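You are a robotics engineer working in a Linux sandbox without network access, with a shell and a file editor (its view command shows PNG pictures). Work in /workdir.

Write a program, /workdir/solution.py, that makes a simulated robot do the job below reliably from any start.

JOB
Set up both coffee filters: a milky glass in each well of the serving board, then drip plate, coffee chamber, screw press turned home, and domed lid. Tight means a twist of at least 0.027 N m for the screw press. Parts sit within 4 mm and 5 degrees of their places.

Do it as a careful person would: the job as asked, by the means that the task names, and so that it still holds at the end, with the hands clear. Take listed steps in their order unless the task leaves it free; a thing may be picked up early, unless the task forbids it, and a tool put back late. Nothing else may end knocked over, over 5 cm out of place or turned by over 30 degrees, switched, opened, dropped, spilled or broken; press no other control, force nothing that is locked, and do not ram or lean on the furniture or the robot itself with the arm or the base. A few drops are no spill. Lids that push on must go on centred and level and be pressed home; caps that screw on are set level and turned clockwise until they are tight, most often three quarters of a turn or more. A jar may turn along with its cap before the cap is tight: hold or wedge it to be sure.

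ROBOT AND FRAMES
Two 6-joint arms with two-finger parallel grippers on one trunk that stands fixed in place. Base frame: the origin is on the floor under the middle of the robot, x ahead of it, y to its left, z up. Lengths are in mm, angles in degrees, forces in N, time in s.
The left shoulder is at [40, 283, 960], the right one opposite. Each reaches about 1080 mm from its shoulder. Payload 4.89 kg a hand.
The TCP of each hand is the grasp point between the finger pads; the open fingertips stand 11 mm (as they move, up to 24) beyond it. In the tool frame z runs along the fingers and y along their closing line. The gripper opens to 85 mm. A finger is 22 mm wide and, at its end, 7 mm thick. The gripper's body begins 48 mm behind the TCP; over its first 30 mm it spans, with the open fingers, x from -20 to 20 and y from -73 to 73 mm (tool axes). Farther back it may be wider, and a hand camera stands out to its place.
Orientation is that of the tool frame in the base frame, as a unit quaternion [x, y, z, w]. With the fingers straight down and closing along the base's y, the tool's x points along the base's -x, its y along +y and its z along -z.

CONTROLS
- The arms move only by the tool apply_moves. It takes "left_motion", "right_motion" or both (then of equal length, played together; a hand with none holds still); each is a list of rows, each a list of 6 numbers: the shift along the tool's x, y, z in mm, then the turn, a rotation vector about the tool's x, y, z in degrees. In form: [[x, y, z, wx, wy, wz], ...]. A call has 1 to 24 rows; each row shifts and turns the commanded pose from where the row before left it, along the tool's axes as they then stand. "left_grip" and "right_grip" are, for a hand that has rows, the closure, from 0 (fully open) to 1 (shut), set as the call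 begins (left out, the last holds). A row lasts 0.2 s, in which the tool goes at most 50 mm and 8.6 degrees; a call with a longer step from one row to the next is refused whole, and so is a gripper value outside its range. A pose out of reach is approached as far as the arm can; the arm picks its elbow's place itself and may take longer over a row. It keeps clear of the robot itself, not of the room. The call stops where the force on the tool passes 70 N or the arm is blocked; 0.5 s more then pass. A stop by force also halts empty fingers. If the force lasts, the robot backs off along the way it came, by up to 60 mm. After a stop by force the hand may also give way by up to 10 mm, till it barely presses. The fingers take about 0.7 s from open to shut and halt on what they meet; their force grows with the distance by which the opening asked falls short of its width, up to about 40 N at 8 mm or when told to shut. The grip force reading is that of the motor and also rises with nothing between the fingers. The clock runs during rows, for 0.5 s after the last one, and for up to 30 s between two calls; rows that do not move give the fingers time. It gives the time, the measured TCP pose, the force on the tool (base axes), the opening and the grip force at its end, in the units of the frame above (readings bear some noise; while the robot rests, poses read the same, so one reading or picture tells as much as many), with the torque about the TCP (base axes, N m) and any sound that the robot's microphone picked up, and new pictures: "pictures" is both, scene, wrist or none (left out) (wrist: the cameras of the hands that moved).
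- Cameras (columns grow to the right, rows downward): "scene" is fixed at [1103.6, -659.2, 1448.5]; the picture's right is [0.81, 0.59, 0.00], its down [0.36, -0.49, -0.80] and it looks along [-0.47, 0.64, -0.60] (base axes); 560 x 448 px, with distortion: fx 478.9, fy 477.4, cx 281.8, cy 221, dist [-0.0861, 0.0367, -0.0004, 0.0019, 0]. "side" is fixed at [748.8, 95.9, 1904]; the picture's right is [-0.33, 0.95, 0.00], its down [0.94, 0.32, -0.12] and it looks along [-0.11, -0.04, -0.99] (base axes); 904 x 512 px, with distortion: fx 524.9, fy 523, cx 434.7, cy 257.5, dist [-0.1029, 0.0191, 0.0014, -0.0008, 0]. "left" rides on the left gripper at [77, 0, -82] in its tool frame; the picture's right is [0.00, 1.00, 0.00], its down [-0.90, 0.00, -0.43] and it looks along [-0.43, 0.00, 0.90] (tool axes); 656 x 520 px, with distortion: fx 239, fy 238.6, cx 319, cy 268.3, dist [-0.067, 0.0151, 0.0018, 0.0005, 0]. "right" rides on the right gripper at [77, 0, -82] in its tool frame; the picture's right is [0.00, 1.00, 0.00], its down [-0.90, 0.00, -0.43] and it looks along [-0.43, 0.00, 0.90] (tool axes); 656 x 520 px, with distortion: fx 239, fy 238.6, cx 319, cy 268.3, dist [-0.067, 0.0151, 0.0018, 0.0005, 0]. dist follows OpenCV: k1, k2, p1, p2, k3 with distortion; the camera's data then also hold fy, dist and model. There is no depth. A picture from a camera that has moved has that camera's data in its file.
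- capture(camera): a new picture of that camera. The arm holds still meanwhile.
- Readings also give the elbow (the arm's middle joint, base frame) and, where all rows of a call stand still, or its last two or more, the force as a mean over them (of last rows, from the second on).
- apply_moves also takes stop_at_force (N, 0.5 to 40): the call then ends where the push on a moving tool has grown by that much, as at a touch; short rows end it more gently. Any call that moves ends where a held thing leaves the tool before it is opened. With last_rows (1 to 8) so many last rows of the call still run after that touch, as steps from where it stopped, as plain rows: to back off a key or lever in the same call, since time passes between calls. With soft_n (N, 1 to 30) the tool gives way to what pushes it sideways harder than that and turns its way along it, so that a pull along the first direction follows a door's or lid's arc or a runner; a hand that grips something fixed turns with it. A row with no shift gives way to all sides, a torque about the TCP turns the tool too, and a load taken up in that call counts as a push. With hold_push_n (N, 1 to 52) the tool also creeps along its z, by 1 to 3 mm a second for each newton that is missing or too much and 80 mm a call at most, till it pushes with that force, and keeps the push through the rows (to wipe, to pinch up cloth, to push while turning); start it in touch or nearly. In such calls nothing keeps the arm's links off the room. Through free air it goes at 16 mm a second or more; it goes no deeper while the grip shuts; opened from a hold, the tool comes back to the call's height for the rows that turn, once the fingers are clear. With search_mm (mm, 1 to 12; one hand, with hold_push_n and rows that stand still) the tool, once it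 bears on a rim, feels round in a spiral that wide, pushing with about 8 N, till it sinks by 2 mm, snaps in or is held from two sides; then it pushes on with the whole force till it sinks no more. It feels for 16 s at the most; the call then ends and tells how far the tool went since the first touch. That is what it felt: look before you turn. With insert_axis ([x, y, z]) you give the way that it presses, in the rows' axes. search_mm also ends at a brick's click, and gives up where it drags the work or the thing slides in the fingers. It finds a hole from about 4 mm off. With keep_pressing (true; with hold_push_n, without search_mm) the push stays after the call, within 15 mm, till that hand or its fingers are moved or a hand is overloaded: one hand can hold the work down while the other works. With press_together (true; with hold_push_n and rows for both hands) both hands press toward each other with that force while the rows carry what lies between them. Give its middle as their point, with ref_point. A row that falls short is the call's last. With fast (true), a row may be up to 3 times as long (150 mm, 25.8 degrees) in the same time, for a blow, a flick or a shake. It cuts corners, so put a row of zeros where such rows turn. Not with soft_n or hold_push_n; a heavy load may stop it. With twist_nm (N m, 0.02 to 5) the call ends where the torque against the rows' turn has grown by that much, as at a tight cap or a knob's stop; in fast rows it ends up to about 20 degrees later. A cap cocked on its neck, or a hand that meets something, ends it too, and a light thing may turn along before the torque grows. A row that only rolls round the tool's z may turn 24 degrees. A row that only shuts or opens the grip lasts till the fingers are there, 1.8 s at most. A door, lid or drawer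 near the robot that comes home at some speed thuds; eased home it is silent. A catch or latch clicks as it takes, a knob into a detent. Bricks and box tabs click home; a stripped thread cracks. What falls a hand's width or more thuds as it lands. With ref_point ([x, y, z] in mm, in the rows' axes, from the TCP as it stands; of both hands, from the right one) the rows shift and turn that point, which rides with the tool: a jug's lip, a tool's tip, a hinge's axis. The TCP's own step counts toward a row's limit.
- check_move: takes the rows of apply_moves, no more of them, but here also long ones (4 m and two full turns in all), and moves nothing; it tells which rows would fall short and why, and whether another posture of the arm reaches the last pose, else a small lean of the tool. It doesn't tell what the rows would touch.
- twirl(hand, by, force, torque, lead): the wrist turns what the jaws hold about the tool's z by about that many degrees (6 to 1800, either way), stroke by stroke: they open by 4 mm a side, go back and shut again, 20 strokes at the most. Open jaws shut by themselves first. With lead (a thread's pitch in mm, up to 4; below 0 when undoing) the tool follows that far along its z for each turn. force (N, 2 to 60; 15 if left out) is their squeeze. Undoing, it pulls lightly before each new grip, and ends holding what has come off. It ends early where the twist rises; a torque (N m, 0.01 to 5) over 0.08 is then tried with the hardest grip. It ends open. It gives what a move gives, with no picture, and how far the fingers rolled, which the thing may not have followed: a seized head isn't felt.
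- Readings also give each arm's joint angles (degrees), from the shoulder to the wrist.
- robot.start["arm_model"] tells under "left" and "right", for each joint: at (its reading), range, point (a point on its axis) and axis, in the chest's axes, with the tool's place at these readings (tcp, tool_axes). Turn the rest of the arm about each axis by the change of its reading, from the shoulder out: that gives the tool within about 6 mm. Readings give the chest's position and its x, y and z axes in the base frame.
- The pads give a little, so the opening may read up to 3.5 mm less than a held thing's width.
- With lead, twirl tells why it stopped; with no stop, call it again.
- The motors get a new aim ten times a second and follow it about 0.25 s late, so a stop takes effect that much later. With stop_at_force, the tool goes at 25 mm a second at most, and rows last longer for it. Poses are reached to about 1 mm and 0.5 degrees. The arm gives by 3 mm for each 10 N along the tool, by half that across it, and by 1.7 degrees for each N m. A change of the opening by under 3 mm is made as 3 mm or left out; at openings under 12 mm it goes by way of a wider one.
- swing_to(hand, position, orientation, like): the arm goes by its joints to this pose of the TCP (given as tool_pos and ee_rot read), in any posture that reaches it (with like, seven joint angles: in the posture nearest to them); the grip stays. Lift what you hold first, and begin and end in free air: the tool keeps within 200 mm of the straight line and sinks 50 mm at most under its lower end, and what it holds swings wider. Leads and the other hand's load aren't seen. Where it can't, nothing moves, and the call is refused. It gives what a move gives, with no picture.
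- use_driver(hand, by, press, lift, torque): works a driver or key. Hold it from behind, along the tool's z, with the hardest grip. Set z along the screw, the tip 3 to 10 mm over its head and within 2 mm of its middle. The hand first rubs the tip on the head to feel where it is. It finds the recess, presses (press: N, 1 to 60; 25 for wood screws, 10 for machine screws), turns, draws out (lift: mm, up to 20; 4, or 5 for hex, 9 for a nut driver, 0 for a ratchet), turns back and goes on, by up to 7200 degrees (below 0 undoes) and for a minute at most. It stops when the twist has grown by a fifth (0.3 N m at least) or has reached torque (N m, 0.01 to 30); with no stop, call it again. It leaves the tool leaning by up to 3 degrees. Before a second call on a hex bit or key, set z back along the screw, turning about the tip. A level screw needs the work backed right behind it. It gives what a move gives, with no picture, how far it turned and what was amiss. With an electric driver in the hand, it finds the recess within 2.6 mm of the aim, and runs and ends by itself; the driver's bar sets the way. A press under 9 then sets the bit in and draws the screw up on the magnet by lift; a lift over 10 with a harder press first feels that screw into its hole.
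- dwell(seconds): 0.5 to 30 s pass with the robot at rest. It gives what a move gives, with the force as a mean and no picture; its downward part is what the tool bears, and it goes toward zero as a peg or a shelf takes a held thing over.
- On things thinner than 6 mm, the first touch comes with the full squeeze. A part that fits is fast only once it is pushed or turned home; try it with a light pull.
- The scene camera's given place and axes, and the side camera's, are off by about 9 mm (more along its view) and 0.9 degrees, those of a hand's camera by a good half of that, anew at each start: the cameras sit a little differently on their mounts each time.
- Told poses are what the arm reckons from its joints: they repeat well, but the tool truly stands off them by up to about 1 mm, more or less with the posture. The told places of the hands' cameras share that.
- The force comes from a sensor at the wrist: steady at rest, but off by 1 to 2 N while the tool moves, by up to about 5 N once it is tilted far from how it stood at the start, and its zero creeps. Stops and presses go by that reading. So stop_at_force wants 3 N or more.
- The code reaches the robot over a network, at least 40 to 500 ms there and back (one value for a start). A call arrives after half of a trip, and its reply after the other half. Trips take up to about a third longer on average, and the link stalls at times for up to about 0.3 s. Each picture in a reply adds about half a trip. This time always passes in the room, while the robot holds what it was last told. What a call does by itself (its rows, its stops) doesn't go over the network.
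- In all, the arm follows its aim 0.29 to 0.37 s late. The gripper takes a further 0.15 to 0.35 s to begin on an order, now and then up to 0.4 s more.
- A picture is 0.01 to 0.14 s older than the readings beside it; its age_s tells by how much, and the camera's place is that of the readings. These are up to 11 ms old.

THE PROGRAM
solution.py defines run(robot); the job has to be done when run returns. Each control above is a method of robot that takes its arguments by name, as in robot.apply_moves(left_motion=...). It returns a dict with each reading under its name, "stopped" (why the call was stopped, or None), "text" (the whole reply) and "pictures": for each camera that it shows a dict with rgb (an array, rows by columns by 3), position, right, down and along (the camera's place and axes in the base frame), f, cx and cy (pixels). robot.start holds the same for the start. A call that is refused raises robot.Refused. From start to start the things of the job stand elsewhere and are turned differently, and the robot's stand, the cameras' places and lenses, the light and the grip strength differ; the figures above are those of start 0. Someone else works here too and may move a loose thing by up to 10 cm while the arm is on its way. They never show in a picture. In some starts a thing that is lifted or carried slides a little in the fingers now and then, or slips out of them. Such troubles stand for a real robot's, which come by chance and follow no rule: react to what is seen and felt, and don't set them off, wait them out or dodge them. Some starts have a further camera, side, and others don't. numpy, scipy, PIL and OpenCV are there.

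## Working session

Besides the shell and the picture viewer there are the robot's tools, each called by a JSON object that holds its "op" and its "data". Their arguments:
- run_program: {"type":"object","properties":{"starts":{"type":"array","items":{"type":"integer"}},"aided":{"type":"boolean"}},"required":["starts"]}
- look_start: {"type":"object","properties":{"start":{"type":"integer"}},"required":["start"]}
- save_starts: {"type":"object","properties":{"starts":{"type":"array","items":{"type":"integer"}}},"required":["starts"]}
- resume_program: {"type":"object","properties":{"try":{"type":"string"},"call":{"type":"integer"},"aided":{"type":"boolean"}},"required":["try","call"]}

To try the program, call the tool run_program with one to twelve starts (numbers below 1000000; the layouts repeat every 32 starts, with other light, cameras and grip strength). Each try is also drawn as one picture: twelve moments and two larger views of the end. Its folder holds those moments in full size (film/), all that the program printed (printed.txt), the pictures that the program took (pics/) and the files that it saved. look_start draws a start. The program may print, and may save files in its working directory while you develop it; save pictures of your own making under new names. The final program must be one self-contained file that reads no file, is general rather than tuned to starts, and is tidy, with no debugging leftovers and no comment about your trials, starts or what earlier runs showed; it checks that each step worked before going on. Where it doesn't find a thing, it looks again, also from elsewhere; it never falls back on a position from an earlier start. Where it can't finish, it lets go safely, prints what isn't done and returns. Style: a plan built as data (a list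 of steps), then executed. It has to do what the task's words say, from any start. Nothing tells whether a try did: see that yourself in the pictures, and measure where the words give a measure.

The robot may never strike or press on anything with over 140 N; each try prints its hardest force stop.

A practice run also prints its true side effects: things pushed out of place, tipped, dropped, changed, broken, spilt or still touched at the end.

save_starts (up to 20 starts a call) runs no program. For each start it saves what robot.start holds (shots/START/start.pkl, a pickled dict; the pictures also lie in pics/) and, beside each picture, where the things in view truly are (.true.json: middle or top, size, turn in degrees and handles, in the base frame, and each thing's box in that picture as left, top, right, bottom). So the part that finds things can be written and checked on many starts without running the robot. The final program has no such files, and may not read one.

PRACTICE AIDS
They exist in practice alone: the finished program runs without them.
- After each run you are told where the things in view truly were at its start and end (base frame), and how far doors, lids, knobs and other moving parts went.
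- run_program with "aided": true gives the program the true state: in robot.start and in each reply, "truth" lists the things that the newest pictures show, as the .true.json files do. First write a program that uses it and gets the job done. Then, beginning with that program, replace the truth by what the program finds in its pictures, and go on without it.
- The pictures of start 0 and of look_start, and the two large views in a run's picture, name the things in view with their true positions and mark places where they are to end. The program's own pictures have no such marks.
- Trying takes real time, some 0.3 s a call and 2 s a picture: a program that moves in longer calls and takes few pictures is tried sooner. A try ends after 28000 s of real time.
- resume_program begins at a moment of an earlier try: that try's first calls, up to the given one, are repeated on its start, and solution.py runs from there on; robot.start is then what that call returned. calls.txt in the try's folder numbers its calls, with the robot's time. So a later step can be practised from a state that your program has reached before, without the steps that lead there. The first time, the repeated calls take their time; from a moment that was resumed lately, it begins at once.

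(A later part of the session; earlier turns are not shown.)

```bash
cd /workdir; cat src/c_find.py src/d_grip.py
```

```text
# ---------------------------------------------------------------- finding the parts

MARKS = {  # what shows of each kind: the sort of mark, its radius, its height and its weight
    WELL: (("ring", 28.5, 17, 3), ("ring", 28.5, 8, 1)),
    GLASS: (("ring", 29.2, 83.4, 2), ("ring", 24.6, 25.2, 1), ("milk", 20, 25.2, 2)),
    PLATE: (("ring", 38, 19, 1), ("ring", 33, 14, 1), ("ring", 30, 9, 1)),
    CHAMBER: (("ring", 28.8, 60, 1), ("black", 24, 60, 1)),
    PRESS: (("ring", 25, 2, 2), ("ring", 8.3, 45, 1), ("ring", 8.3, 34, 1), ("dark", 6, 39, 1)),
    LID: (("ring", 33.5, 6, 2), ("ring", 8.5, 35, 1), ("ring", 8.5, 26, 1), ("dark", 6, 30, 1)),
}

USUAL_LIKENESS = {GLASS: 0.75, PLATE: 0.75, CHAMBER: 0.88, PRESS: 0.6, LID: 0.6}
LEAST_SUPPORT = 0.44
ON_LEVEL = np.diag([20.0, 20, 0, 0, 0, 0])[:2]
ANY_WAY = np.diag([20.0, 20, 2, 2, 2, 0])[:5]


def cues(view):
    """Per pixel: the direction and clarity of edges, and how milky, dark or black it is."""
    across, down = (cv2.Sobel(view.smooth, cv2.CV_32F, *order, scale=1 / 8) for order in ((1, 0), (0, 1)))
    tensor = np.stack([np.mean(a * b, -1) for a, b in ((across, across), (across, down), (down, down))], -1)
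    tensor = cv2.GaussianBlur(tensor, (0, 0), 0.9)
    energy = tensor[..., 0] + tensor[..., 2]
    usual = np.median(view.smooth[view.clear > 0.9], axis=0)
    red, green, blue = np.moveaxis(np.log((view.smooth + 4) / (usual + 4)), -1, 0)
    step = lambda value, middle, width: np.clip(0.5 + (value - middle) / width, 0, 1)
    creamy = step(green - blue, 0.11, 0.1) * step(-abs(red - green), -0.12, 0.1) * step(green, -0.5, 0.3)
    return {"ring": tensor / (energy + 3 * np.median(energy) + 1)[..., None],
            "milk": np.maximum(creamy, step(green, 0.25, 0.25)),
            "dark": step(-green, 0.4, 0.5), "black": step(-green, 0.9, 0.6)}


def level_cue(view, grid, sort):
    """A cue at the points of a level grid, and which points are in view. Edges come as doubled angles."""
    pixels = view.project(grid).astype(np.float32)
    clear, cue = sample(view.clear, pixels), sample(cues(view)[sort], pixels)
    if sort != "ring":
        return cue * clear, clear
    by_x, by_y = np.gradient(pixels, axis=(0, 1))
    form = lambda a, b: (cue[..., 0] * a[..., 0] * b[..., 0] + cue[..., 2] * a[..., 1] * b[..., 1]
                         + cue[..., 1] * (a[..., 0] * b[..., 1] + a[..., 1] * b[..., 0]))
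    xx, xy, yy = form(by_x, by_x), form(by_x, by_y), form(by_y, by_y)
    return (xx - yy + 2j * xy) * (clear * (cue[..., 0] + cue[..., 2]) / (xx + yy + 1e-6)), clear


def pooled_cue(views, grid, sort):
    """A cue summed over the views, and the sum of their weights; steep views weigh more."""
    total, weight = np.zeros(grid.shape[:2], np.complex64), np.zeros(grid.shape[:2], np.float32)
    for view in views:
        away = view.frame()[0] - grid
        steep = np.maximum(0, away[..., 2] / np.linalg.norm(away, axis=-1) - 0.35) / 0.65
        inside = np.nonzero(steep)
        if inside[0].size > 100:
            window = tuple(slice(max(0, index.min() - 1), index.max() + 2) for index in inside)
            cue, clear = level_cue(view, grid[window], sort)
            total[window] += steep[window] * cue
            weight[window] += steep[window] * clear
    return total, weight


def mark_map(cue, step, sort, radius):
    """How well a ring or a disc shows in a pooled cue, with its middle at each point of the grid."""
    total, weight = cue
    span = np.arange(-np.ceil(radius / step) - 2, np.ceil(radius / step) + 3) * step
    spots = span[:, None] + 1j * span
    kernel = np.exp(-((abs(spots) - radius) / step) ** 2) if sort == "ring" else 1.0 * (abs(spots) < radius)
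    spread = lambda image, weights: cv2.filter2D(image, -1, weights / kernel.sum(), borderType=cv2.BORDER_CONSTANT)
    doubled = kernel * np.exp(2j * np.angle(spots) * (sort == "ring"))
    shown = spread(total.real.copy(), doubled.real) + spread(total.imag.copy(), doubled.imag)
    return shown / np.maximum(spread(weight, kernel), 0.3)


def peaks(scores, least, size):
    return zip(*np.nonzero((scores > least) & (scores == maximum_filter(scores, size))))


def level_grid(low, high, height, step):
    x, y = np.meshgrid(*(np.arange(a, b, step) for a, b in zip(low, high)), indexing="ij")
    return np.stack([x, y, 0 * x + height], -1)


def dome(radius, shoulder, top):
    angles = np.radians(np.arange(0, 80, 5))
    return [(radius, 0), *zip(radius * np.cos(angles), shoulder + (top - shoulder) * np.sin(angles))]


CONTOURS = {  # the outlines of each kind: a profile of radii and heights, and the sense of its edge
    WELL: (([(28.5, 17)], 0),),
    GLASS: (([(29.3, 83.5)], 2), ([(24.6, 25.5)], -1)),
    PLATE: (([(37.3, 19)], 1), ([(33, 14)], -1)),
    CHAMBER: (([(28.3, 60)], 1),),
    PRESS: (([(25.1, 3)], 0), ([(8, 32), (8, 45.7)], 1)),
    LID: ((dome(32.8, 3, 24.7), 0), ([(8.3, 26), (8.2, 35.8)], 1)),
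}


def silhouette(profile, eye):
    """Points and tangents of the outline of a round body, as seen from a place in its own frame."""
    radii, heights = np.array(profile, float).T
    outward, tangents = ring(1.0, 0.0, 24 if radii.max() < 15 else 60)
    outermost = np.argmax((radii - (outward @ eye)[:, None]) / (eye[2] - heights), axis=1)
    return radii[outermost, None] * outward + heights[outermost, None] * UP, tangents


def fit_part(views, contours, foot, axes=np.eye(3), freedoms=ON_LEVEL, reaches=(3, 2, 1.5, 1.5)):
    """Fits a part to its edges. Each freedom is a shift and a turn about its foot, of a size that is to be expected.

    Returns its foot, its axes, and the share of its visible outlines that lies on an edge.
    """
    def moved(amounts):
        change = amounts @ freedoms
        return foot + change[:3], Rotation.from_rotvec(change[3:], degrees=True).as_matrix() @ axes

    def misses(amounts):
        place, frame = moved(amounts)
        return np.concatenate([np.sum((view.project(place + points @ frame.T) - pixels) * normals, 1) * weights
                               for view, points, pixels, normals, weights in found])

    guess, unit = np.zeros(len(freedoms)), np.eye(len(freedoms))
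    for reach in reaches:
        found, visible, (place, frame) = [], 0, moved(guess)
        for view, (profile, sense) in itertools.product(views, contours):
            points, tangents = silhouette(profile, (view.frame()[0] - place) @ frame)
            found.append((view, points, *view.edges(place + points @ frame.T, tangents @ frame.T, sense, reach)))
            visible += view.shows(place + points @ frame.T).sum()
        for _ in range(3):
            miss = misses(guess)
            trust = 1 / np.sqrt(1 + (miss / (reach / 4)) ** 2)
            slopes = np.stack([misses(guess + 0.01 * step) - miss for step in unit], 1) / 0.01
            guess = guess - np.linalg.lstsq(np.vstack([slopes * trust[:, None], unit]), np.r_[miss * trust, guess], None)[0]
    weights = np.concatenate([entry[-1] for entry in found])
    on_edge = (abs(misses(guess)) < 0.7 * weights) & (weights > 0.15)
    return *moved(guess), on_edge.sum() / max(visible, 25)


def likeness(views, grid, marks):
    """How much the pictures look as if a thing with these marks had its foot at each point of a grid."""
    step, total = grid[1, 0, 0] - grid[0, 0, 0], 0
    for sort, radius, height, weight in marks:
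        shown = mark_map(pooled_cue(views, grid + height * UP, sort), step, sort, radius)
        total = total + weight * np.log(np.maximum(shown, 0.01))
    return np.exp(total / sum(mark[3] for mark in marks))


def find_parts(views, low, high, level):
    """The parts that stand on a level within a rectangle, the clearest first."""
    grid, candidates, found = level_grid(low - 45, high + 45, level, 1.5), [], []
    for kind in KINDS:
        scores = likeness(views, grid, MARKS[kind]) / USUAL_LIKENESS[kind]
        candidates += [(scores[index], Part(kind, grid[index])) for index in peaks(scores, 0.56, 21)]
    for _, part in sorted(candidates, key=lambda entry: -entry[0]):
        inside = np.all((low < part.foot[:2]) & (part.foot[:2] < high))
        if inside and all(gap_between(part, other) > -12 for other in found):
            part.foot, _, support = fit_part(views, CONTOURS[part.kind], part.foot)
            if support > LEAST_SUPPORT:
                found.append(part)
    return found


def find_again(views, kind, foot, reach=8.0):
    """The foot of a part that is expected within reach of a place, or None if it does not show there."""
    grid = level_grid(foot[:2] - reach - 45, foot[:2] + reach + 45, foot[2], 1.0)
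    scores = likeness(views, grid, [mark for mark in MARKS[kind] if mark[0] == "ring"])
    scores[np.linalg.norm(grid - foot, axis=-1) > reach] = 0
    foot, _, support = fit_part(views, CONTOURS[kind], grid[np.unravel_index(scores.argmax(), scores.shape)])
    return foot if scores.max() > 0.38 and support > LEAST_SUPPORT else None


def press_height(view, chamber):
    """How high the foot of a press stands above that of its chamber: where its knob shows on the chamber's axis."""
    eye, knob = view.frame()[0], CONTOURS[PRESS][1:]
    fits = [fit_part([view], knob, chamber + height * UP) for height in np.arange(HOME_RISE, 50, 4.5)]
    seen = max(fits, key=lambda fit: fit[2])[0] + PRESS.hold * UP - eye
    share = seen[:2] @ (chamber - eye)[:2] / (seen[:2] @ seen[:2])
    return eye[2] + share * seen[2] - PRESS.hold - chamber[2]


def gap_between(one, other):
    return np.linalg.norm((one.foot - other.foot)[:2]) - one.kind.radius - other.kind.radius


def find_rims(views, low, high, top, taken):
    """Level rims of any size, as rows of x, y, radius and top: the bowls, dishes and glasses on the counter."""
    step, radii, candidates, rims = 3.0, np.arange(27, 100, 3), [], []
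    grid = level_grid(low, high, top, step)
    for height in range(15, 150, 5):
        total, weight = pooled_cue(views, grid + height * UP, "ring")
        maps = np.array([mark_map((total, weight + 0.3), step, "ring", radius) for radius in radii])
        candidates += [(maps[:, i, j].max(), *grid[i, j, :2], radii[maps[:, i, j].argmax()], top + height)
                       for i, j in peaks(maps.max(0), 0.3, 9)]
    for _, x, y, radius, height in sorted(candidates, reverse=True):
        if all(np.hypot(x - other[0], y - other[1]) > radius + other[2] - 15 for other in (*rims, *taken)):
            patch = level_grid(np.array([x, y]) - radius - 9, np.array([x, y]) + radius + 10, height, step)
            middle = slice(len(patch) // 2 - 1, len(patch) // 2 + 2)
            scores = [mark_map(pooled_cue([view], patch, "ring"), step, "ring", radius)[middle, middle].max() for view in views]
            if sorted(scores)[-2] > 0.35:
                rims.append((x, y, radius + 2, height + 5))
    return np.reshape(rims, (-1, 4))


# ---------------------------------------------------------------- choosing poses

TURNS = np.arange(-165.0, 166.0, 15.0)
HOPELESS = 1e4


@dataclass
class Grip:
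    """How an arm is to take a part."""
    cost: float
    arm: Arm
    part: Part
    yaw: float
    lean: float

    def pose(self):
        return hand_at(self.part.foot, grip_offset(self.part.kind, self.lean), self.yaw, self.lean)


def rated_poses(arm, foot, offset, lean, lift, opening, obstacles):
    """The hand's poses all round a part, and what each costs in reach and in room."""
    poses = hand_at(foot, offset, arm.heading(foot) + TURNS, lean)
    spare = np.minimum(arm.spare(poses), arm.spare(raised(poses, lift)))
    gap = arm.clearance(poses, opening, obstacles)
    costs = 0.8 * np.maximum(0, 25 - spare) + 2 * np.maximum(0, 20 - gap) + 0.03 * abs(TURNS)
    return poses, costs + HOPELESS * ((spare < 3) | (gap < 2))


def setting_poses(arm, kind, stack, offset, lean):
    seat = stack[GOES_ON[kind]].foot + kind.rise * UP
    return rated_poses(arm, seat, offset, lean, kind.lip + 30, release_opening(kind),
                       arm.world.obstacles(stack.values()))


def release_opening(kind):
    return min(FULL_OPENING, kind.width + (10 if kind is PRESS else 20))


def hover_height(world, part):
    """How far above its grip a hand stands clear of a part and of its neighbours."""
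    return max(world.top + 110 - part.foot[2], part.kind.height + 25) - part.kind.floor


def best_grip(arms, part, stack):
    """The arm, yaw and lean that best take a part and set it on a stack."""
    kind, world, best = part.kind, arms[0].world, None
    obstacles = world.obstacles([part, *stack.values()] if part in stack.values() else [part])
    for lean in sorted(np.arange(-kind.max_lean, kind.max_lean + 1, 5.0), key=abs):
        if best and best.cost < abs(lean):
            break
        offset = grip_offset(kind, lean)
        for arm in arms:
            picks, pick_costs = rated_poses(arm, part.foot, offset, lean, hover_height(world, part) - 10,
                                            kind.opening, obstacles)
            set_costs = setting_poses(arm, kind, stack, offset, lean)[1]
            costs = pick_costs + np.min(set_costs + 0.03 * abs(TURNS[:, None] - TURNS), axis=1)
            cost = costs.min() + abs(lean) + 0.5 * max(0, lean - 10)
            if best is None or cost < best.cost:
                best = Grip(cost, arm, part, picks[costs.argmin(), 3], lean)
    return best


def sighting_poses(arm, place, under, kind):
    """Poses near the one that sets a load, from which the camera sees past it to its seat; the best first."""
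    shifts = np.vstack([ring(radius, kind.lip + 35, 12)[0] for radius in (45, 70, 95)])
    poses = arm.within_reach(arm.overhead(place + np.pad(shifts, ((0, 0), (0, 2))), kind.width), 5)
    centres, radii = arm.balls(poses, kind.width, arm.load)
    eyes = (poses[:, :3] + tool_axes(poses) @ arm.camera_place)[:, None]
    rays = under.foot + ring(under.kind.radius, under.kind.height, 16)[0] - eyes
    rays /= np.linalg.norm(rays, axis=-1, keepdims=True)
    squares = np.sum((centres - eyes) ** 2, -1) - (radii + 3) ** 2
    hidden = np.einsum("nri,nbi->nrb", rays, centres - eyes) > np.sqrt(np.where(squares > 900, squares, np.inf))[:, None]
    hidden = hidden.any(-1) | (rays @ tool_axes(place) @ arm.camera_axes[:, 2] < 0.75)
    costs = 100 * hidden.mean(1) + 30 * rays[..., 2].mean(1) + 0.05 * np.linalg.norm((poses - place)[:, :3], axis=1)
    chosen = []
    for pose in poses[np.argsort(costs)]:
        if all(np.linalg.norm(pose - other) > 40 for other in chosen):
            chosen.append(pose)
    return chosen


def best_stroke(arms, stack):
    """The arm, the lean and the rising yaws between which a hand turns a press farthest in one stroke."""
    foot, choices = stack[CHAMBER].foot + PRESS.rise * UP, []
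    for arm, lean in itertools.product(arms, (0, 5, 10, 15, 20)):
        widest = 90 if lean else 165
        poses = hand_at(foot, grip_offset(PRESS, lean), arm.heading(foot) + np.arange(-widest, widest + 1, 5), lean)
        room = arm.clearance(poses, release_opening(PRESS), arm.world.obstacles(stack.values()))
        runs, count = label((arm.spare(poses) > 4) & (room > 5))
        for run in range(1, count + 1):
            yaws = poses[runs == run, 3]
            choices.append((np.ptp(yaws) - lean + 0.01 * arm.spare(poses).max(), arm, lean, yaws[0], yaws[-1]))
    merit, *stroke = max(choices, key=lambda choice: choice[0], default=[0])
    if merit < 20:
        raise Unfinished("no hand has the reach and the room to turn it")
    return stroke


# ---------------------------------------------------------------- a part in the fingers

class Hold:
    """A part between the fingers. Its seat there is its foot in the tool frame and the lean that has it upright."""

    def __init__(self, grip, view):
        self.arm, self.part, self.kind = grip.arm, grip.part, grip.part.kind
        self.pads = np.array([0, 0, fingertip(self.kind.width) - self.kind.bite])
        place, axes = view.hand
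        foot, _, support = fit_part([view], CONTOURS[self.kind], self.part.foot, reaches=(5, 3, 2, 1.5, 1.5))
        seat = np.r_[axes.T @ (foot - place), grip.lean]
        if support < LEAST_SUPPORT or abs(seat[1]) > 1.5:
            seat[:3] = axes.T @ (self.part.foot - place) * [1, 0, 1]
        self.bias = self.measure(view, seat, 1.0)[0] - seat
        self.seat = seat
        self.arm.load = load_balls(self.kind, self.offset, self.lean)

    @property
    def lean(self):
        return self.seat[3]

    @property
    def offset(self):
        return -tool_axes(np.r_[0, 0, 0, 0, self.lean]) @ self.seat[:3]

    def foot(self):
        place, axes = self.arm.aim
        return place + axes @ self.seat[:3]

    def measure(self, view, seat, play):
        """The seat that a view shows within some play of a guess, and how well it shows there."""
        place, axes = view.hand
        swing = np.r_[np.cross(np.radians(axes[:, 1]), axes @ (seat[:3] - self.pads)), axes[:, 1]]
        freedoms = play * np.array([np.r_[axes[:, 0], 0, 0, 0], np.r_[axes[:, 2], 0, 0, 0], swing])
        foot, frame, support = fit_part([view], CONTOURS[self.kind], place + axes @ seat[:3],
                                        axes @ tool_axes(np.r_[0, 0, 0, 0, seat[3]]).T, freedoms,
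                                        (4, 3, 2, 1.5) if play > 1 else (2, 1.5))
        up = axes.T @ frame[:, 2]
        return np.r_[axes.T @ (foot - place), np.degrees(np.arctan2(-up[0], -up[2]))], support

    def slid_seats(self):
        """Seats that the part may have slid or swung to between the pads."""
        for swing, aside, down in itertools.product((0, -8, 8, -16, 16), (0, -3, 3), (0, 3, 6, 10)):
            turn = Rotation.from_euler("y", -swing, degrees=True)
            yield np.r_[self.pads + turn.apply(self.seat[:3] - self.pads) + [aside, 0, down], self.lean + swing]

    def make_sure(self):
        if abs(self.arm.read("grip_width") - self.kind.width) > 5:
            raise Slipped(f"the {self.kind.name} has left the fingers")

    def support(self, view):
        """How well a view shows the part where it sat before."""
        self.make_sure()
        return self.measure(view, self.seat + self.bias, 0.1)[1]

    def follow(self, view):
        """Follows the part where it has slid."""
        before = self.support(view)
        if before < 0.65:
            fits = [self.measure(view, seat + self.bias, 2.0) for seat in self.slid_seats()]
            seat, support = max(fits, key=lambda fit: fit[1] - 0.005 * np.linalg.norm(fit[0] - self.bias - self.seat))
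            if support > max(before + 0.25, LEAST_SUPPORT):
                self.seat = seat - self.bias
                self.arm.load = load_balls(self.kind, self.offset, self.lean)
```

```bash
cd /workdir; cat src/e_job.py
```

```text
# ---------------------------------------------------------------- the steps

TRIES = 6
TALLEST = 105.0    # of the things on the counter
BOARD_GAZES = ((0, 15, 240), (90, 0, 240), (160, -30, 260), (-90, 0, 240))    # turn, lean and distance
SURVEYS = (((-430, 70), (-300, -70), (-170, 70), (170, -70), (300, 70), (430, -70)),    # along and across the board
           ((-560, 0), (-380, -170), (-120, -170), (120, -170), (380, -170), (560, 0), (380, 170), (0, 170), (-380, 170)))
NUDGES = ((0, 0), (0, 0), (0, 0), (1.5, 0), (-1.5, 0), (0, 1.5), (0, -1.5))
TIGHT_TWIST = 0.075    # N m


class Job:
    """The steps of the plan. Each checks its own result, and raises Unfinished where it cannot get there."""

    def __init__(self, robot):
        self.robot, self.world = robot, World()
        self.arms = [Arm(robot, side, self.world) for side in ("left", "right")]
        self.shoulders = np.array([arm.base for arm in self.arms])
        self.high_up = max(arm.pose[2] for arm in self.arms)
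        self.board = self.hold = None
        self.views, self.spots = [], []

    def nearest_arm(self, place):
        return min(self.arms, key=lambda arm: np.linalg.norm((arm.base - place)[:2]))

    def park(self, arm):
        goal = np.array([arm.base[0] + 370, 0.9 * arm.base[1], self.high_up, 0, 0])
        if np.linalg.norm(arm.pose[:3] - goal[:3]) > 10:
            arm.travel(goal)

    def make_way(self, arm):
        for other in self.arms:
            if other is not arm:
                self.park(other)
        return arm

    # ---- the board and the parts

    def overviews(self):
        """Views of the whole workplace: those of the start, then new ones with the hands elsewhere."""
        fixed = {name: picture for name, picture in self.robot.start["pictures"].items() if name in ("scene", "side")}
        yield [View(picture, np.zeros(6)) for picture in fixed.values()]
        for arm, ahead, aside in itertools.product(self.arms, (450, 700), (0.9, 0.3)):
            view = self.make_way(arm).look_from(np.array([ahead, aside * arm.base[1], self.high_up, 0, 10]))
            yield [view] + [View(self.robot.capture(camera=name)["pictures"][name], np.zeros(6)) for name in fixed]

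    def take_board(self, board):
        """Notes the board. Until the parts are found, all the counter counts as covered with tall things."""
        self.board, self.world.top = board, board[2]
        self.world.stacks = [{WELL: Part(WELL, well)} for well in wells_of(board)]
        self.world.clutter = np.array([[*board[:2], 3000, board[2] + TALLEST]])

    def find_board(self):
        for views in self.overviews():
            for guess in board_guesses(views, self.shoulders)[:2]:
                target = np.r_[guess[:2], max(guess[2], self.high_up - 400)]
                view = self.make_way(self.nearest_arm(target)).look_at(target, 0, 15, 360)
                for closer in board_guesses([view] + views, self.shoulders)[:2]:
                    board, support = fit_board([view], closer)
                    if support > 0.4:
                        return self.take_board(board)
        raise Unfinished("it does not show in any picture")

    def survey(self, arm, spots):
        """Views of those of some spots, given along and across the board, that lie on an arm's side."""
        along = np.subtract(*self.world.wells()[::-1]) / WELL_SPACING
        targets = [self.board[:3] + a * along + b * np.cross(UP, along) for a, b in spots]
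        targets = [np.r_[max(x, arm.base[0] + 240), y, z] for x, y, z in targets]
        targets = [target for target in targets if self.nearest_arm(target) is arm]
        self.spots += targets
        leans = [np.clip((np.linalg.norm(arm.base - target) - 800) / 6, 0, 20) for target in targets]
        return [self.make_way(arm).look_at(target, 0, lean, 310) for target, lean in zip(targets, leans)]

    def calibrate_cameras(self):
        """Each hand views the board from all sides, which tells how its camera truly sits."""
        boards = []
        for arm in sorted(self.arms, key=lambda arm: np.linalg.norm((arm.base - self.board[:3])[:2])):
            views = []
            for further in (0, 50):
                views += [self.make_way(arm).look_at(self.board[:3], turn + further / 2, lean, distance + further)
                          for turn, lean, distance in BOARD_GAZES]
                guess = [*board_guesses(views, self.shoulders), self.board][0]
                views += [] if further else self.survey(arm, SURVEYS[0])
                arm.camera_error[:] = 0
                board, support = fit_board(views, self.board if further else guess, arm.camera_error)
                if support > 0.7:
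                    break
            else:
                raise Unfinished(f"the board does not show clearly to the {arm.side} camera")
            arm.wells = wells_of(board)
            self.views += views
            boards.append(board)
        self.take_board(np.r_[np.mean(boards, axis=0)[:3], boards[0][3]])

    def on_counter(self, views, low, high):
        """The parts that stand on the counter within a rectangle."""
        return [part for part in find_parts(views, low, high, self.world.top)
                if np.min(np.linalg.norm(self.world.wells() - part.foot, axis=1)) > 45]

    def take_stock(self):
        for spots in ((), *SURVEYS[1:]):
            self.views += [view for arm in self.arms for view in self.survey(arm, spots)]
            low, high = np.min(self.spots, axis=0)[:2] - 170, np.max(self.spots, axis=0)[:2] + 170
            parts = self.on_counter(self.views, low, high)
            missing = [kind.name for kind in KINDS if sum(part.kind is kind for part in parts) < 2]
            if not missing:
                break
        else:
            raise Unfinished("fewer than two show of: " + ", ".join(missing))
        self.world.loose = [part for kind in KINDS for part in [p for p in parts if p.kind is kind][:2]]
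        self.world.clutter = np.reshape([[*part.foot[:2], part.kind.radius, part.foot[2] + part.kind.height]
                                         for part in parts if part not in self.world.loose], (-1, 4))
        rims = find_rims(self.views, low - 70, high + 70, self.world.top, self.world.obstacles())
        self.world.clutter = np.vstack([self.world.clutter, rims])

    def notice(self, views, middle, reach):
        """Notes where the loose parts near a place stand now, and returns those that show."""
        found, seen = self.on_counter(views, middle[:2] - reach, middle[:2] + reach), []
        pairs = [(new, old) for new in found for old in self.world.loose if new.kind is old.kind]
        for new, old in sorted(pairs, key=lambda pair: gap_between(*pair)):
            moved = np.linalg.norm(new.foot - old.foot)
            if new in found and old not in seen and moved < reach:
                old.foot = new.foot if moved > 10 else old.foot
                found.remove(new)
                seen.append(old)
        return seen

    def search(self, arm, part):
        """Looks from several sides for a part that is not where it was."""
        middle, views = np.r_[part.foot[:2], self.world.top], []
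        for spread, reach in ((70, 170), (170, 320)):
            for spot in middle + ring(spread, 0, 4)[0]:
                views.append(arm.look_at(np.r_[max(spot[0], arm.base[0] + 240), spot[1:]], 0, 10, 300))
            if part in self.notice(views, middle, reach):
                return
            for level in (self.world.top + BOARD_HEIGHT, *{stack[GOES_ON[part.kind]].foot[2] + part.kind.rise
                                                            for stack in self.world.stacks}):
                others = [stack[part.kind] for stack in self.world.stacks if part.kind in stack] + self.world.loose
                for found in find_parts(views, self.board[:2] - 120, self.board[:2] + 120, level):
                    if found.kind is part.kind and all(gap_between(found, other) > -12 for other in others if other is not part):
                        part.foot = found.foot
                        return
        raise Unfinished(f"the {part.kind.name} is not to be found standing upright")

    # ---- taking a part

    def choose_part(self, kind, well):
        """Of the loose parts of a kind, the one whose way to this well leaves the best way for the other."""
        def cost(part, stack):
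            return best_grip(self.arms, part, stack).cost + 0.03 * np.linalg.norm(part.foot - stack[WELL].foot)

        stacks = [self.world.stacks[well], self.world.stacks[1 - well]]
        orders = itertools.permutations(part for part in self.world.loose if part.kind is kind)
        return min(orders, key=lambda order: sum(map(cost, order, stacks)))[0]

    @staticmethod
    def still_there(part, view, reach=6.0):
        """Whether a view shows a part near its place; if so, that is measured anew."""
        foot = find_again([view], part.kind, part.foot, reach)
        if foot is not None:
            part.foot = foot
        return foot is not None

    def reach_for(self, grip, stack):
        """Brings the open fingers round a part, looking at it on the way. Tells whether they got there."""
        arm, part, kind = self.make_way(grip.arm), grip.part, grip.part.kind
        hover, planned = hover_height(self.world, part), grip.pose()
        view = arm.look_from(raised(planned, hover), opening=kind.opening)
        seen = self.notice([view], part.foot, 150) if part.foot[2] < self.world.top + 3 else []
        if not self.still_there(part, view, 11) and part not in seen:
            self.search(arm, part)
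            return False
        obstacles = self.world.obstacles([part, *stack.values()] if part in stack.values() else [part])
        if np.linalg.norm(grip.pose() - planned) > 6 or arm.clearance(grip.pose()[None], kind.opening, obstacles) < 1:
            return False
        arm.glide([raised(grip.pose(), kind.height - kind.floor + 14)], look=True)
        if self.still_there(part, arm.settled_view()):
            pose, seen_at = grip.pose(), part.foot
            stopped = arm.glide([raised(pose, kind.height - kind.floor + 10), pose], 5, stop_at_force=4, look=True)
            if not stopped and self.still_there(part, arm.view()) and np.linalg.norm(part.foot - seen_at) < 3:
                part.foot = seen_at
                return True
        arm.glide([arm.within_reach(raised(arm.pose, grip.pose()[2] + hover - arm.pose[2]))], 20)
        return False

    def pick(self, part, stack):
        for _ in range(TRIES):
            grip = best_grip(self.arms, part, stack)
            if grip.cost >= HOPELESS:
                raise Unfinished("no hand has the reach and the room to carry it there")
            if self.reach_for(grip, stack):
                if abs(grip.arm.grip(0, look=True) - part.kind.width) < 4:
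                    self.hold = Hold(grip, grip.arm.settled_view())
                    self.world.loose = [other for other in self.world.loose if other is not part]
                    stack.pop(part.kind, None)
                    return
                grip.arm.grip(part.kind.opening)
        raise Unfinished("the fingers do not get hold of it")

    # ---- setting it down

    def setting_pose(self, stack):
        hold = self.hold
        poses, costs = setting_poses(hold.arm, hold.kind, stack, hold.offset, hold.lean)
        return poses[np.argmin(costs + 0.05 * abs(poses[:, 3] - hold.arm.pose[3]))]

    def sight_seat(self, stack):
        """Carries the load to beside its seat, and measures what it is to be set on."""
        hold, under = self.hold, stack[GOES_ON[self.hold.kind]]
        poses = sighting_poses(hold.arm, self.setting_pose(stack), under, hold.kind)
        for pose, reach in zip(poses, (6, 6, 20, 40)):
            pose[4] = hold.lean
            rise = max(0, self.world.top + BOARD_HEIGHT + 10 - hold.foot()[2])
            view = hold.arm.look_from(pose, rise=rise)
            hold.follow(view)
            view.cover(hold.arm.load)
            if self.still_there(under, view, reach):
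                return
        raise Unfinished(f"the {under.kind.name} is not where it was")

    def lower(self, seat, yaw, wary):
        """Lowers the load until it bears, and tells whether that is in its seat."""
        hold, arm, kind = self.hold, self.hold.arm, self.hold.kind
        above = lambda height: hand_at(seat + height * UP, hold.offset, yaw, hold.lean)
        if hold.support(arm.look_from(above(kind.lip + 12))) < LEAST_SUPPORT and wary:
            return False
        arm.glide([above(kind.lip + 8), above(kind.lip + 4)], 8)
        arm.glide([above(-8)], 2.5, stop_at_force=4)
        hold.make_sure()
        if hold.foot()[2] - seat[2] > kind.lip / 2 + 0.5:
            return False
        if kind in (PRESS, LID):
            arm.glide([above(-14)], 2.5, stop_at_force=12)
        return True

    def put(self, stack):
        kind = self.hold.kind
        for attempt, nudge in enumerate(NUDGES):
            self.sight_seat(stack)
            seat = stack[GOES_ON[kind]].foot + [*nudge, kind.rise]
            if self.lower(seat, self.setting_pose(stack)[3], wary=attempt == 0):
                self.hold.part.foot = np.r_[self.hold.foot()[:2], seat[2]]
                stack[kind] = self.hold.part
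                return
        raise Unfinished("it does not go into its seat")

    def release(self):
        """Opens, draws the fingers up past the part, and returns a view of it."""
        arm, kind = self.hold.arm, self.hold.kind
        self.hold, arm.load = None, NO_LOAD
        arm.grip(release_opening(kind))
        return self.withdraw(arm, kind.height - kind.floor + 15)

    @staticmethod
    def withdraw(arm, height):
        clear = raised(arm.pose, height)
        arm.glide(arm.within_reach(np.linspace(arm.pose, clear, 5)), 20)
        arm.glide([arm.within_reach(raised(clear, 15))], 20, opening=FULL_OPENING, look=True)
        return arm.settled_view()

    def sits_well(self, stack, kind, view, leeway):
        """Whether a part shows level and in its place."""
        part, under = stack[kind], stack[GOES_ON[kind]]
        if kind is PRESS:
            return self.still_there(under, view) and press_height(view, under.foot) < PRESS.rise + 5
        if not self.still_there(part, view):
            return False
        upright = fit_part([view], CONTOURS[kind], part.foot, freedoms=ANY_WAY)[1][2, 2] > np.cos(np.radians(leeway + 1))
        return upright and np.linalg.norm((part.foot - under.foot)[:2]) < leeway

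    def recover(self):
        """Lets go of what has slipped, and finds where it went."""
        arm, part = self.hold.arm, self.hold.part
        part.foot = np.r_[self.hold.foot()[:2], self.world.top]
        self.world.loose.append(part)
        self.release()
        self.search(arm, part)

    def carry_to(self, stack, part):
        for attempt in range(TRIES):
            self.pick(part, stack)
            try:
                self.put(stack)
            except Slipped:
                self.recover()
                continue
            if self.sits_well(stack, part.kind, self.release(), min(3 + 0.5 * attempt, 4)):
                return
        raise Unfinished("it does not stay in its seat")

    def set_part(self, kind, well):
        self.carry_to(self.world.stacks[well], self.choose_part(kind, well))

    # ---- the screw press

    def turn_until_tight(self, arm, pose, lean, low, high, push):
        """Turns the knob clockwise, stroke by stroke. The push keeps the chamber from turning along.

        Returns whether the twist rose, and rose again at once on a new grip.
        """
        def turn(start, end, depth, **options):
            count = int(np.ceil(abs(end - start) / (8 if lean else 23))) + 1
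            return arm.follow([pose(yaw, -depth) for yaw in np.linspace(start, end, count)], **options)

        yaw, depth, turned, resisted = (low + high) / 2, 0.5 * push, 0, False
        for start in itertools.cycle((high, high - min(80, (high - low) / 3))):
            turn(yaw, start, 0)
            if abs(arm.grip(0) - PRESS.width) > 4:
                raise Unfinished("the fingers miss the knob")
            unloaded = arm.read("contact_force")[2]
            for _ in range(3):
                arm.glide([pose(start, -depth)], 4)
                force = arm.read("contact_force")[2] - unloaded
                if abs(force - push) < 1.5:
                    break
                depth = np.clip(depth + 0.5 * (push - force), 2, 0.9 * push)
            stopped = turn(start, low, depth, twist_nm=TIGHT_TWIST)
            yaw = np.clip(arm.pose[3], low, start)
            arm.glide([pose(yaw, 0)], 5)
            arm.grip(PRESS.width + 9)
            tight, resisted = bool(stopped) and resisted and start - yaw < 60, bool(stopped)
            turned += max(start - yaw, 60)
            if tight or turned > 2700:
                turn(yaw, (low + high) / 2, 0)
                return tight

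    def turn_home(self, well):
        stack = self.world.stacks[well]
        chamber = stack[CHAMBER]
        arm, lean, low, high = best_stroke(self.arms, stack)
        middle = (low + high) / 2

        def pose(yaw, height):
            aside = arm.well_below(chamber.foot) - chamber.foot
            axis = chamber.foot + aside * min(1, 2 / (np.linalg.norm(aside) + 1e-6))
            return hand_at(axis + (PRESS.rise - 1.5 + height) * UP, grip_offset(PRESS, lean), yaw, lean)

        view = self.make_way(arm).look_from(pose(middle, 50), opening=FULL_OPENING)
        for push in (12, 16):
            if not self.still_there(chamber, view):
                raise Unfinished("the chamber is not where it was")
            arm.grip(PRESS.width + 10)
            if arm.glide(arm.within_reach([pose(middle, height) for height in (28, 20, 12, 6, 0)]), 5, stop_at_force=6):
                raise Unfinished("the fingers do not get round the knob")
            tight = self.turn_until_tight(arm, pose, lean, low, high, push)
            view = self.withdraw(arm, 35)
            if tight and self.still_there(chamber, view) and press_height(view, chamber.foot) < HOME_RISE + 2.5:
                stack[PRESS].foot = chamber.foot + HOME_RISE * UP
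                return
        raise Unfinished("it does not come tight")

    # ---- the end

    def inspect(self, well):
        """Looks at a finished filter once more."""
        stack = self.world.stacks[well]
        arm = self.make_way(self.nearest_arm(stack[LID].foot))
        lid = stack[LID]
        for turn in (0, 40, -40):
            if self.still_there(lid, arm.look_at(lid.foot, turn, 10, 190)):
                if np.linalg.norm(lid.foot - arm.well_below(lid.foot)) < 4:
                    return
        self.carry_to(stack, lid)

    def clear_hands(self):
        """Puts back whatever is still held, and takes both hands away."""
        if self.hold:
            arm, back = self.hold.arm, self.hold.part.foot
            poses, costs = rated_poses(arm, back, self.hold.offset, self.hold.lean, 30,
                                       release_opening(self.hold.kind), self.world.obstacles())
            arm.travel(raised(poses[costs.argmin()], 20), rise=10)
            arm.glide([raised(poses[costs.argmin()], -8)], 2.5, stop_at_force=4)
            self.release()
        for arm in self.arms:
            if arm.read("grip_width") < PRESS.width + 5:
                arm.grip(PRESS.width + 10)
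            self.park(arm)


# ---------------------------------------------------------------- the plan

@dataclass(frozen=True)
class Step:
    title: str
    action: object
    arguments: tuple = ()


def make_plan():
    plan = [Step("find the serving board", Job.find_board),
            Step("calibrate the hand cameras", Job.calibrate_cameras),
            Step("find the parts", Job.take_stock)]
    for kind, well in itertools.product(KINDS, (0, 1)):
        plan.append(Step(f"set the {kind.name} of filter {well + 1}", Job.set_part, (kind, well)))
        if kind is PRESS:
            plan.append(Step(f"turn the {kind.name} of filter {well + 1} home", Job.turn_home, (well,)))
    return plan + [Step(f"inspect filter {well + 1}", Job.inspect, (well,)) for well in (0, 1)]


def run(robot):
    job, plan = Job(robot), make_plan()
    for number, step in enumerate(plan):
        try:
            step.action(job, *step.arguments)
        except (Unfinished, robot.Refused) as reason:
            print(f"Could not {step.title}: {reason}.")
            print("Not done: " + "; ".join(left.title for left in plan[number:]) + ".")
            break
    else:
        print("Both filters are set up.")
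    try:
        job.clear_hands()
    except robot.Refused as reason:
        print(f"Could not take the hands away: {reason}.")
```

```bash
cd /workdir; cat dev/trace.py dev/det1.py dev/det0.py dev/ed.py; tail -20 runs/016_start5/calls.txt | cut -c1-250; ls runs/016_start5/pics | tail
```

```text
# ======== development tracing
import pickle, sys, time as _time, traceback
class Rec:
    def __init__(s,robot):
        s.r=robot; s.start=robot.start; s.Refused=robot.Refused; s.log=[]; s.n=0; s.truth=robot.start.get('truth') or []; s.last=robot.start; s.lines=[]; s.step=''
        s.log.append(dict(n=0,name='start',tag='',reply={k:v for k,v in robot.start.items() if k!='pictures'},pics=list(robot.start['pictures'])))
    def say(s,*a,loud=False):
        l='%3d %5.0fs '%(s.n,s.last.get('t',0))+' '.join(str(np.round(x,1)) if isinstance(x,np.ndarray) else '%.2f'%x if isinstance(x,float) else str(x) for x in a); s.lines.append(l)
        if loud: print(l[:200])
    def __getattr__(s,name):
        def f(**k):
            fr=sys._getframe(); names=[]
            while fr: names.append(fr.f_code.co_name); fr=fr.f_back
            tag='/'.join(n for n in names[::-1] if n in vars(Job) or n in('look_from','look_at','grip'))
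            try: r=getattr(s.r,name)(**k)
            except s.Refused as e: s.say('REFUSED',tag,e,k,loud=True); raise
            s.n+=1
            if 't' in r: s.last=r
            if r.get('pictures'): s.truth=r.get('truth') or []
            s.log.append(dict(n=s.n,name=name,tag=tag,step=s.step,args=k,reply={a:b for a,b in r.items() if a!='pictures'},pics=list(r.get('pictures') or {})))
            extra=[l for l in r['text'].split('\n') if not l.startswith(('t:','left','right','chest','taken','stopped in row'))]
            st=r.get('stopped'); usual=st and ('as much as was asked' in st or 'amount asked' in st)
            if extra or (st and not (usual and ('lower' in tag or 'turn_until' in tag))): s.say('!!',tag,st,extra,loud=True)
            if 'turn_until' in tag and 'twist_nm' in k:
                sd='left' if 'left_motion' in k else 'right'; s.say('    stroke',r[sd+'_tool_pos'],r[sd+'_contact_force'],r[sd+'_joint angles'][6],bool(st))
            return r
        return f
    def near(s,name,foot,h):
        T=[t for t in s.truth if t['name']==name]
        if not T: return None,None
        t=min(T,key=lambda t:np.linalg.norm(np.array(t['centre'])-foot-[0,0,h/2])); return np.array(t['centre'])-[0,0,h/2],t['tilt']
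R=None
def _wrap(owner,name,after):
    f=getattr(owner,name) if owner else globals()[name]
    def g(*a,**k):
        r=f(*a,**k); after(r,*a,**k); return r
    if owner: setattr(owner,name,g)
    else: globals()[name]=g
def _cmp(kind,foot):
    t,tilt=R.near(kind.name,foot,kind.height); return ('',) if t is None else ('err',foot-t,'tilt',tilt)
_wrap(None,'fit_board',lambda r,v,b,e=None:R.say('board',r[0],r[1],'' if e is None else np.array(e)))
_wrap(None,'find_again',lambda r,v,k,f,reach=0:R.say('   again',k.name,None,f,*_cmp(k,f),loud=True) if r is None else R.say('   again',k.name,r,'moved',(r-f)[:2],*_cmp(k,r)))
_wrap(None,'press_height',lambda r,v,c:R.say('   press height',float(r),*_cmp(PRESS,c+r*UP)))
_wrap(None,'best_stroke',lambda r,*a:R.say('   stroke',r[0].side,*r[1:]))
_wrap(Job,'take_stock',lambda r,j:[R.say('   part',p.kind.name,p.foot) for p in j.world.loose]+[R.say('   clutter',c) for c in j.world.clutter])
_wrap(Job,'reach_for',lambda r,j,g,st:R.say('  reach',r,g.arm.side,'cost',float(g.cost),g.pose(),loud=not r))
_wrap(Job,'search',lambda r,j,a,p:R.say('  searched',p.kind.name,p.foot,*_cmp(p.kind,p.foot),loud=True))
_wrap(Job,'lower',lambda r,j,seat,yaw,wary:R.say('  lowered',r,j.hold.foot()-seat,'seat',seat,'yaw',float(yaw),loud=not r))
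_wrap(Job,'sits_well',lambda r,j,st,k,v,l:R.say('  sits',k.name,r,'off',(st[k].foot-st[GOES_ON[k]].foot)[:2],'tilt',float(np.degrees(np.arccos(fit_part([v],CONTOURS[k],st[k].foot,freedoms=ANY_WAY)[1][2,2]))),'true',*R.near(k.name,st[k].foot,k.height),loud=not r))
_notice=Job.notice
def _n(j,views,middle,reach):
    old={p:p.foot for p in j.world.loose}; seen=_notice(j,views,middle,reach)
    for p in seen:
        if np.linalg.norm(p.foot-old[p])>4: R.say('  MOVED',p.kind.name,old[p],p.foot,*_cmp(p.kind,p.foot),loud=True)
    return seen
Job.notice=_n
def _true_seat(h,view):
    place,axes=view.hand; t,tilt=R.near(h.kind.name,place+axes@h.seat[:3],h.kind.height)
    return ('',) if t is None else ('true',axes.T@(t-place)-h.first_seat[:3],tilt)
def _h0(r,h,g,v):
    h.first_seat=h.seat; ts=_true_seat(h,v); h.true0=ts[1] if len(ts)>1 else np.zeros(3); R.say('   hold',h.seat,'bias',h.bias,*ts)
_wrap(Hold,'__init__',_h0)
def _sup(r,h,v):
    ts=_true_seat(h,v)
    if len(ts)>1: ts=('true',ts[1]-h.true0,ts[2])
    R.say('   support',h.kind.name,float(r),*ts,loud=r<0.5 or (len(ts)>1 and (np.linalg.norm(ts[1])>2.8 or ts[2]>2)))
_wrap(Hold,'support',_sup)
_follow=Hold.follow
def _f(h,v):
    old=h.seat; _follow(h,v)
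    if h.seat is not old: R.say('   SLID',h.seat-h.first_seat,float(h.measure(v,h.seat+h.bias,0.1)[1]),loud=True)
Hold.follow=_f
_make_plan=make_plan
def make_plan():
    def traced(s):
        def act(job,*a):
            R.step=s.title; R.say('==',s.title); t=_time.process_time(); s.action(job,*a); R.say('   cpu',_time.process_time()-t)
        return Step(s.title,act,s.arguments)
    return [traced(s) for s in _make_plan()]
_run=run
def run(robot):
    global R
    R=Rec(robot); np.set_printoptions(suppress=True,linewidth=200)
    try: _run(R)
    except Exception: R.say(traceback.format_exc()); raise
    finally:
        pickle.dump(R.log,open('log.pkl','wb')); open('trace.txt','w').write('\n'.join(R.lines)+'\n')
import sys,time,re; sys.path[:0]=['/workdir/dev','/tmp']
from data import *; from mont import mont
import m; np.set_printoptions(suppress=True,precision=2,linewidth=200)
def tfoot(t): return np.array([t['centre'][0],t['centre'][1],t['foot_top_z'][0]],float)
def setup(run):
    run='/workdir/runs/'+run; L,P=load(run); step={e['n']:e.get('step','') for e in L}; errs={}
    for p in P: p['step']=step[p['n']]; p['kind']=next((k for k in m.KINDS if k.name in p['step']),None)
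    for cam in('left','right'):
        err=np.zeros(6); V=[mkview(m,p,err) for p in P if p['cam']==cam and p['tag'].startswith('calibrate')]
        b=m.board_guesses(V[:4],np.array([[60,420,960],[60,-420,960.]]))[0]; b,q=m.fit_board(V,b,err); errs[cam]=err
    return L,P,errs,b
import sys,time; sys.path[:0]=['/workdir/dev','/tmp']
from data import *; from mont import mont
import m; np.set_printoptions(suppress=True,precision=2,linewidth=200)
SH=np.array([[60,420,960],[60,-420,960.]])
def setup(run):
    L,P=load(run); errs={}; V={}
    for cam in('left','right'):
        err=np.zeros(6); V[cam]=[mkview(m,p,err) for p in P if p['cam']==cam and p['tag'] in('survey','calib')]
        b=m.board_guesses([v for v in V[cam] if v.d['tag']=='calib'],SH)[0]; b,q=m.fit_board(V[cam],b,err); errs[cam]=err
    return L,P,errs,V,b
def tfoot(t): return np.array([t['centre'][0],t['centre'][1],t['foot_top_z'][0]],float)
class Ed:
    def __init__(s,name): s.p='/workdir/src/'+name; s.s=open(s.p).read()
    def rep(s,a,b,n=1):
        assert s.s.count(a)==n,(s.s.count(a),a); s.s=s.s.replace(a,b); return s
    def between(s,a,b,new):
        assert s.s.count(a)==1,a
        i=s.s.index(a); j=s.s.index(b,i) if b else len(s.s); s.s=s.s[:i]+new+s.s[j:]; return s
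    def __enter__(s): return s
    def __exit__(s,*e):
        if e[0] is None: open(s.p,'w').write(s.s)
51 178.7 s apply_moves
52 180.0 s apply_moves
53 182.0 s apply_moves
54 183.4 s apply_moves
55 185.1 s apply_moves
56 186.5 s apply_moves
57 190.7 s apply_moves
58 195.4 s apply_moves
59 198.4 s apply_moves
60 200.9 s apply_moves
61 203.5 s apply_moves
62 205.2 s apply_moves
63 208.2 s apply_moves
64 210.8 s apply_moves
65 213.4 s apply_moves
66 214.9 s apply_moves
67 217.9 s apply_moves
68 220.5 s apply_moves
69 223.1 s apply_moves
70 224.6 s apply_moves
086_right.json
086_right.png
089_right.json
089_right.png
090_right.json
090_right.png
091_right.json
091_right.png
093_right.json
093_right.png
```

```bash
cd /workdir; cat /sys/fs/cgroup/memory.events /sys/fs/cgroup/memory.max /sys/fs/cgroup/memory.peak 2>/dev/null; dmesg 2>/dev/null | tail -5; free -m; df -h /workdir /tmp; du -sh runs; ps aux --sort=-rss | head -8 | cut -c1-200; ls -la --time-style=full-iso runs/016_start5 runs/016_start6 runs/016_start3 | cut -c20-120
```

```text
               total        used        free      shared  buff/cache   available
Mem:            3984         303        3736          13         137        3681
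Swap:              0           0           0
Filesystem      Size  Used Avail Use% Mounted on
/dev/vda        252G  2.3G   79G   3% /
/dev/vda        252G  2.3G   79G   3% /
777M	runs
USER       PID %CPU %MEM    VSZ   RSS TTY      STAT START   TIME COMMAND
root         1  0.3  0.3  65384 13412 ?        S<Ll 09:22   0:59 /process_api --firecracker-init --addr 0.0.0.0:2024 --max-ws-buffer-size 32768 --block-local-connections --log-vsock-port 5002 --contro
agent    19304  0.0  0.1   7112  4220 ?        R    14:18   0:00 ps aux --sort=-rss
agent      448  0.0  0.0   6124  3552 ?        Ss   09:22   0:00 bash /dev/fd/3
agent    19306  0.0  0.0   7696  3416 ?        S    14:18   0:00 cut -c1-200
agent    19295  0.0  0.0   6124  3344 ?        S    14:18   0:00 bash /dev/fd/3
agent    19305  0.0  0.0   7696  3300 ?        S    14:18   0:00 head -8


 agent    4096 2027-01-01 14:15:18.779042306 +0000 .
 agent    4096 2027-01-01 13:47:42.430963122 +0000 ..
 agent    6492 1970-01-01 00:00:00.000000000 +0000 calls.txt
 agent    4096 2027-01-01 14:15:18.751042304 +0000 film
 agent 1471299 1970-01-01 00:00:00.000000000 +0000 film.png
 agent 1313579 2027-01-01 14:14:56.575041244 +0000 log.pkl
 agent   12288 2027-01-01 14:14:53.979041120 +0000 pics
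 agent     179 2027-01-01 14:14:54.067041124 +0000 printed.txt
 agent   72624 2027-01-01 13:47:39.402779346 +0000 solution.py
 agent   14115 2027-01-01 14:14:56.576391731 +0000 trace.txt



 agent    4096 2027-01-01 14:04:47.059012106 +0000 .
 agent    4096 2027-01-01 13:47:42.430963122 +0000 ..
 agent    1577 1970-01-01 00:00:00.000000000 +0000 calls.txt
 agent    4096 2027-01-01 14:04:47.043012105 +0000 film
 agent 1406494 1970-01-01 00:00:00.000000000 +0000 film.png
 agent    4096 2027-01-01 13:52:04.119726134 +0000 pics
 agent     799 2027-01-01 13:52:02.235312526 +0000 printed.txt
 agent   72624 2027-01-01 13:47:20.466123458 +0000 solution.py



 agent    4096 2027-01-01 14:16:13.051044900 +0000 .
 agent    4096 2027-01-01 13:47:42.430963122 +0000 ..
 agent    6828 1970-01-01 00:00:00.000000000 +0000 calls.txt
 agent    4096 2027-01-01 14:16:13.023044899 +0000 film
 agent 1474395 1970-01-01 00:00:00.000000000 +0000 film.png
 agent 1372238 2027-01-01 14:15:51.455043868 +0000 log.pkl
 agent   12288 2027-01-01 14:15:48.835043743 +0000 pics
 agent     719 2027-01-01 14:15:48.911043746 +0000 printed.txt
 agent   72624 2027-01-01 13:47:42.437551958 +0000 solution.py
 agent   15195 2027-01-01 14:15:51.458146421 +0000 trace.txt
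```

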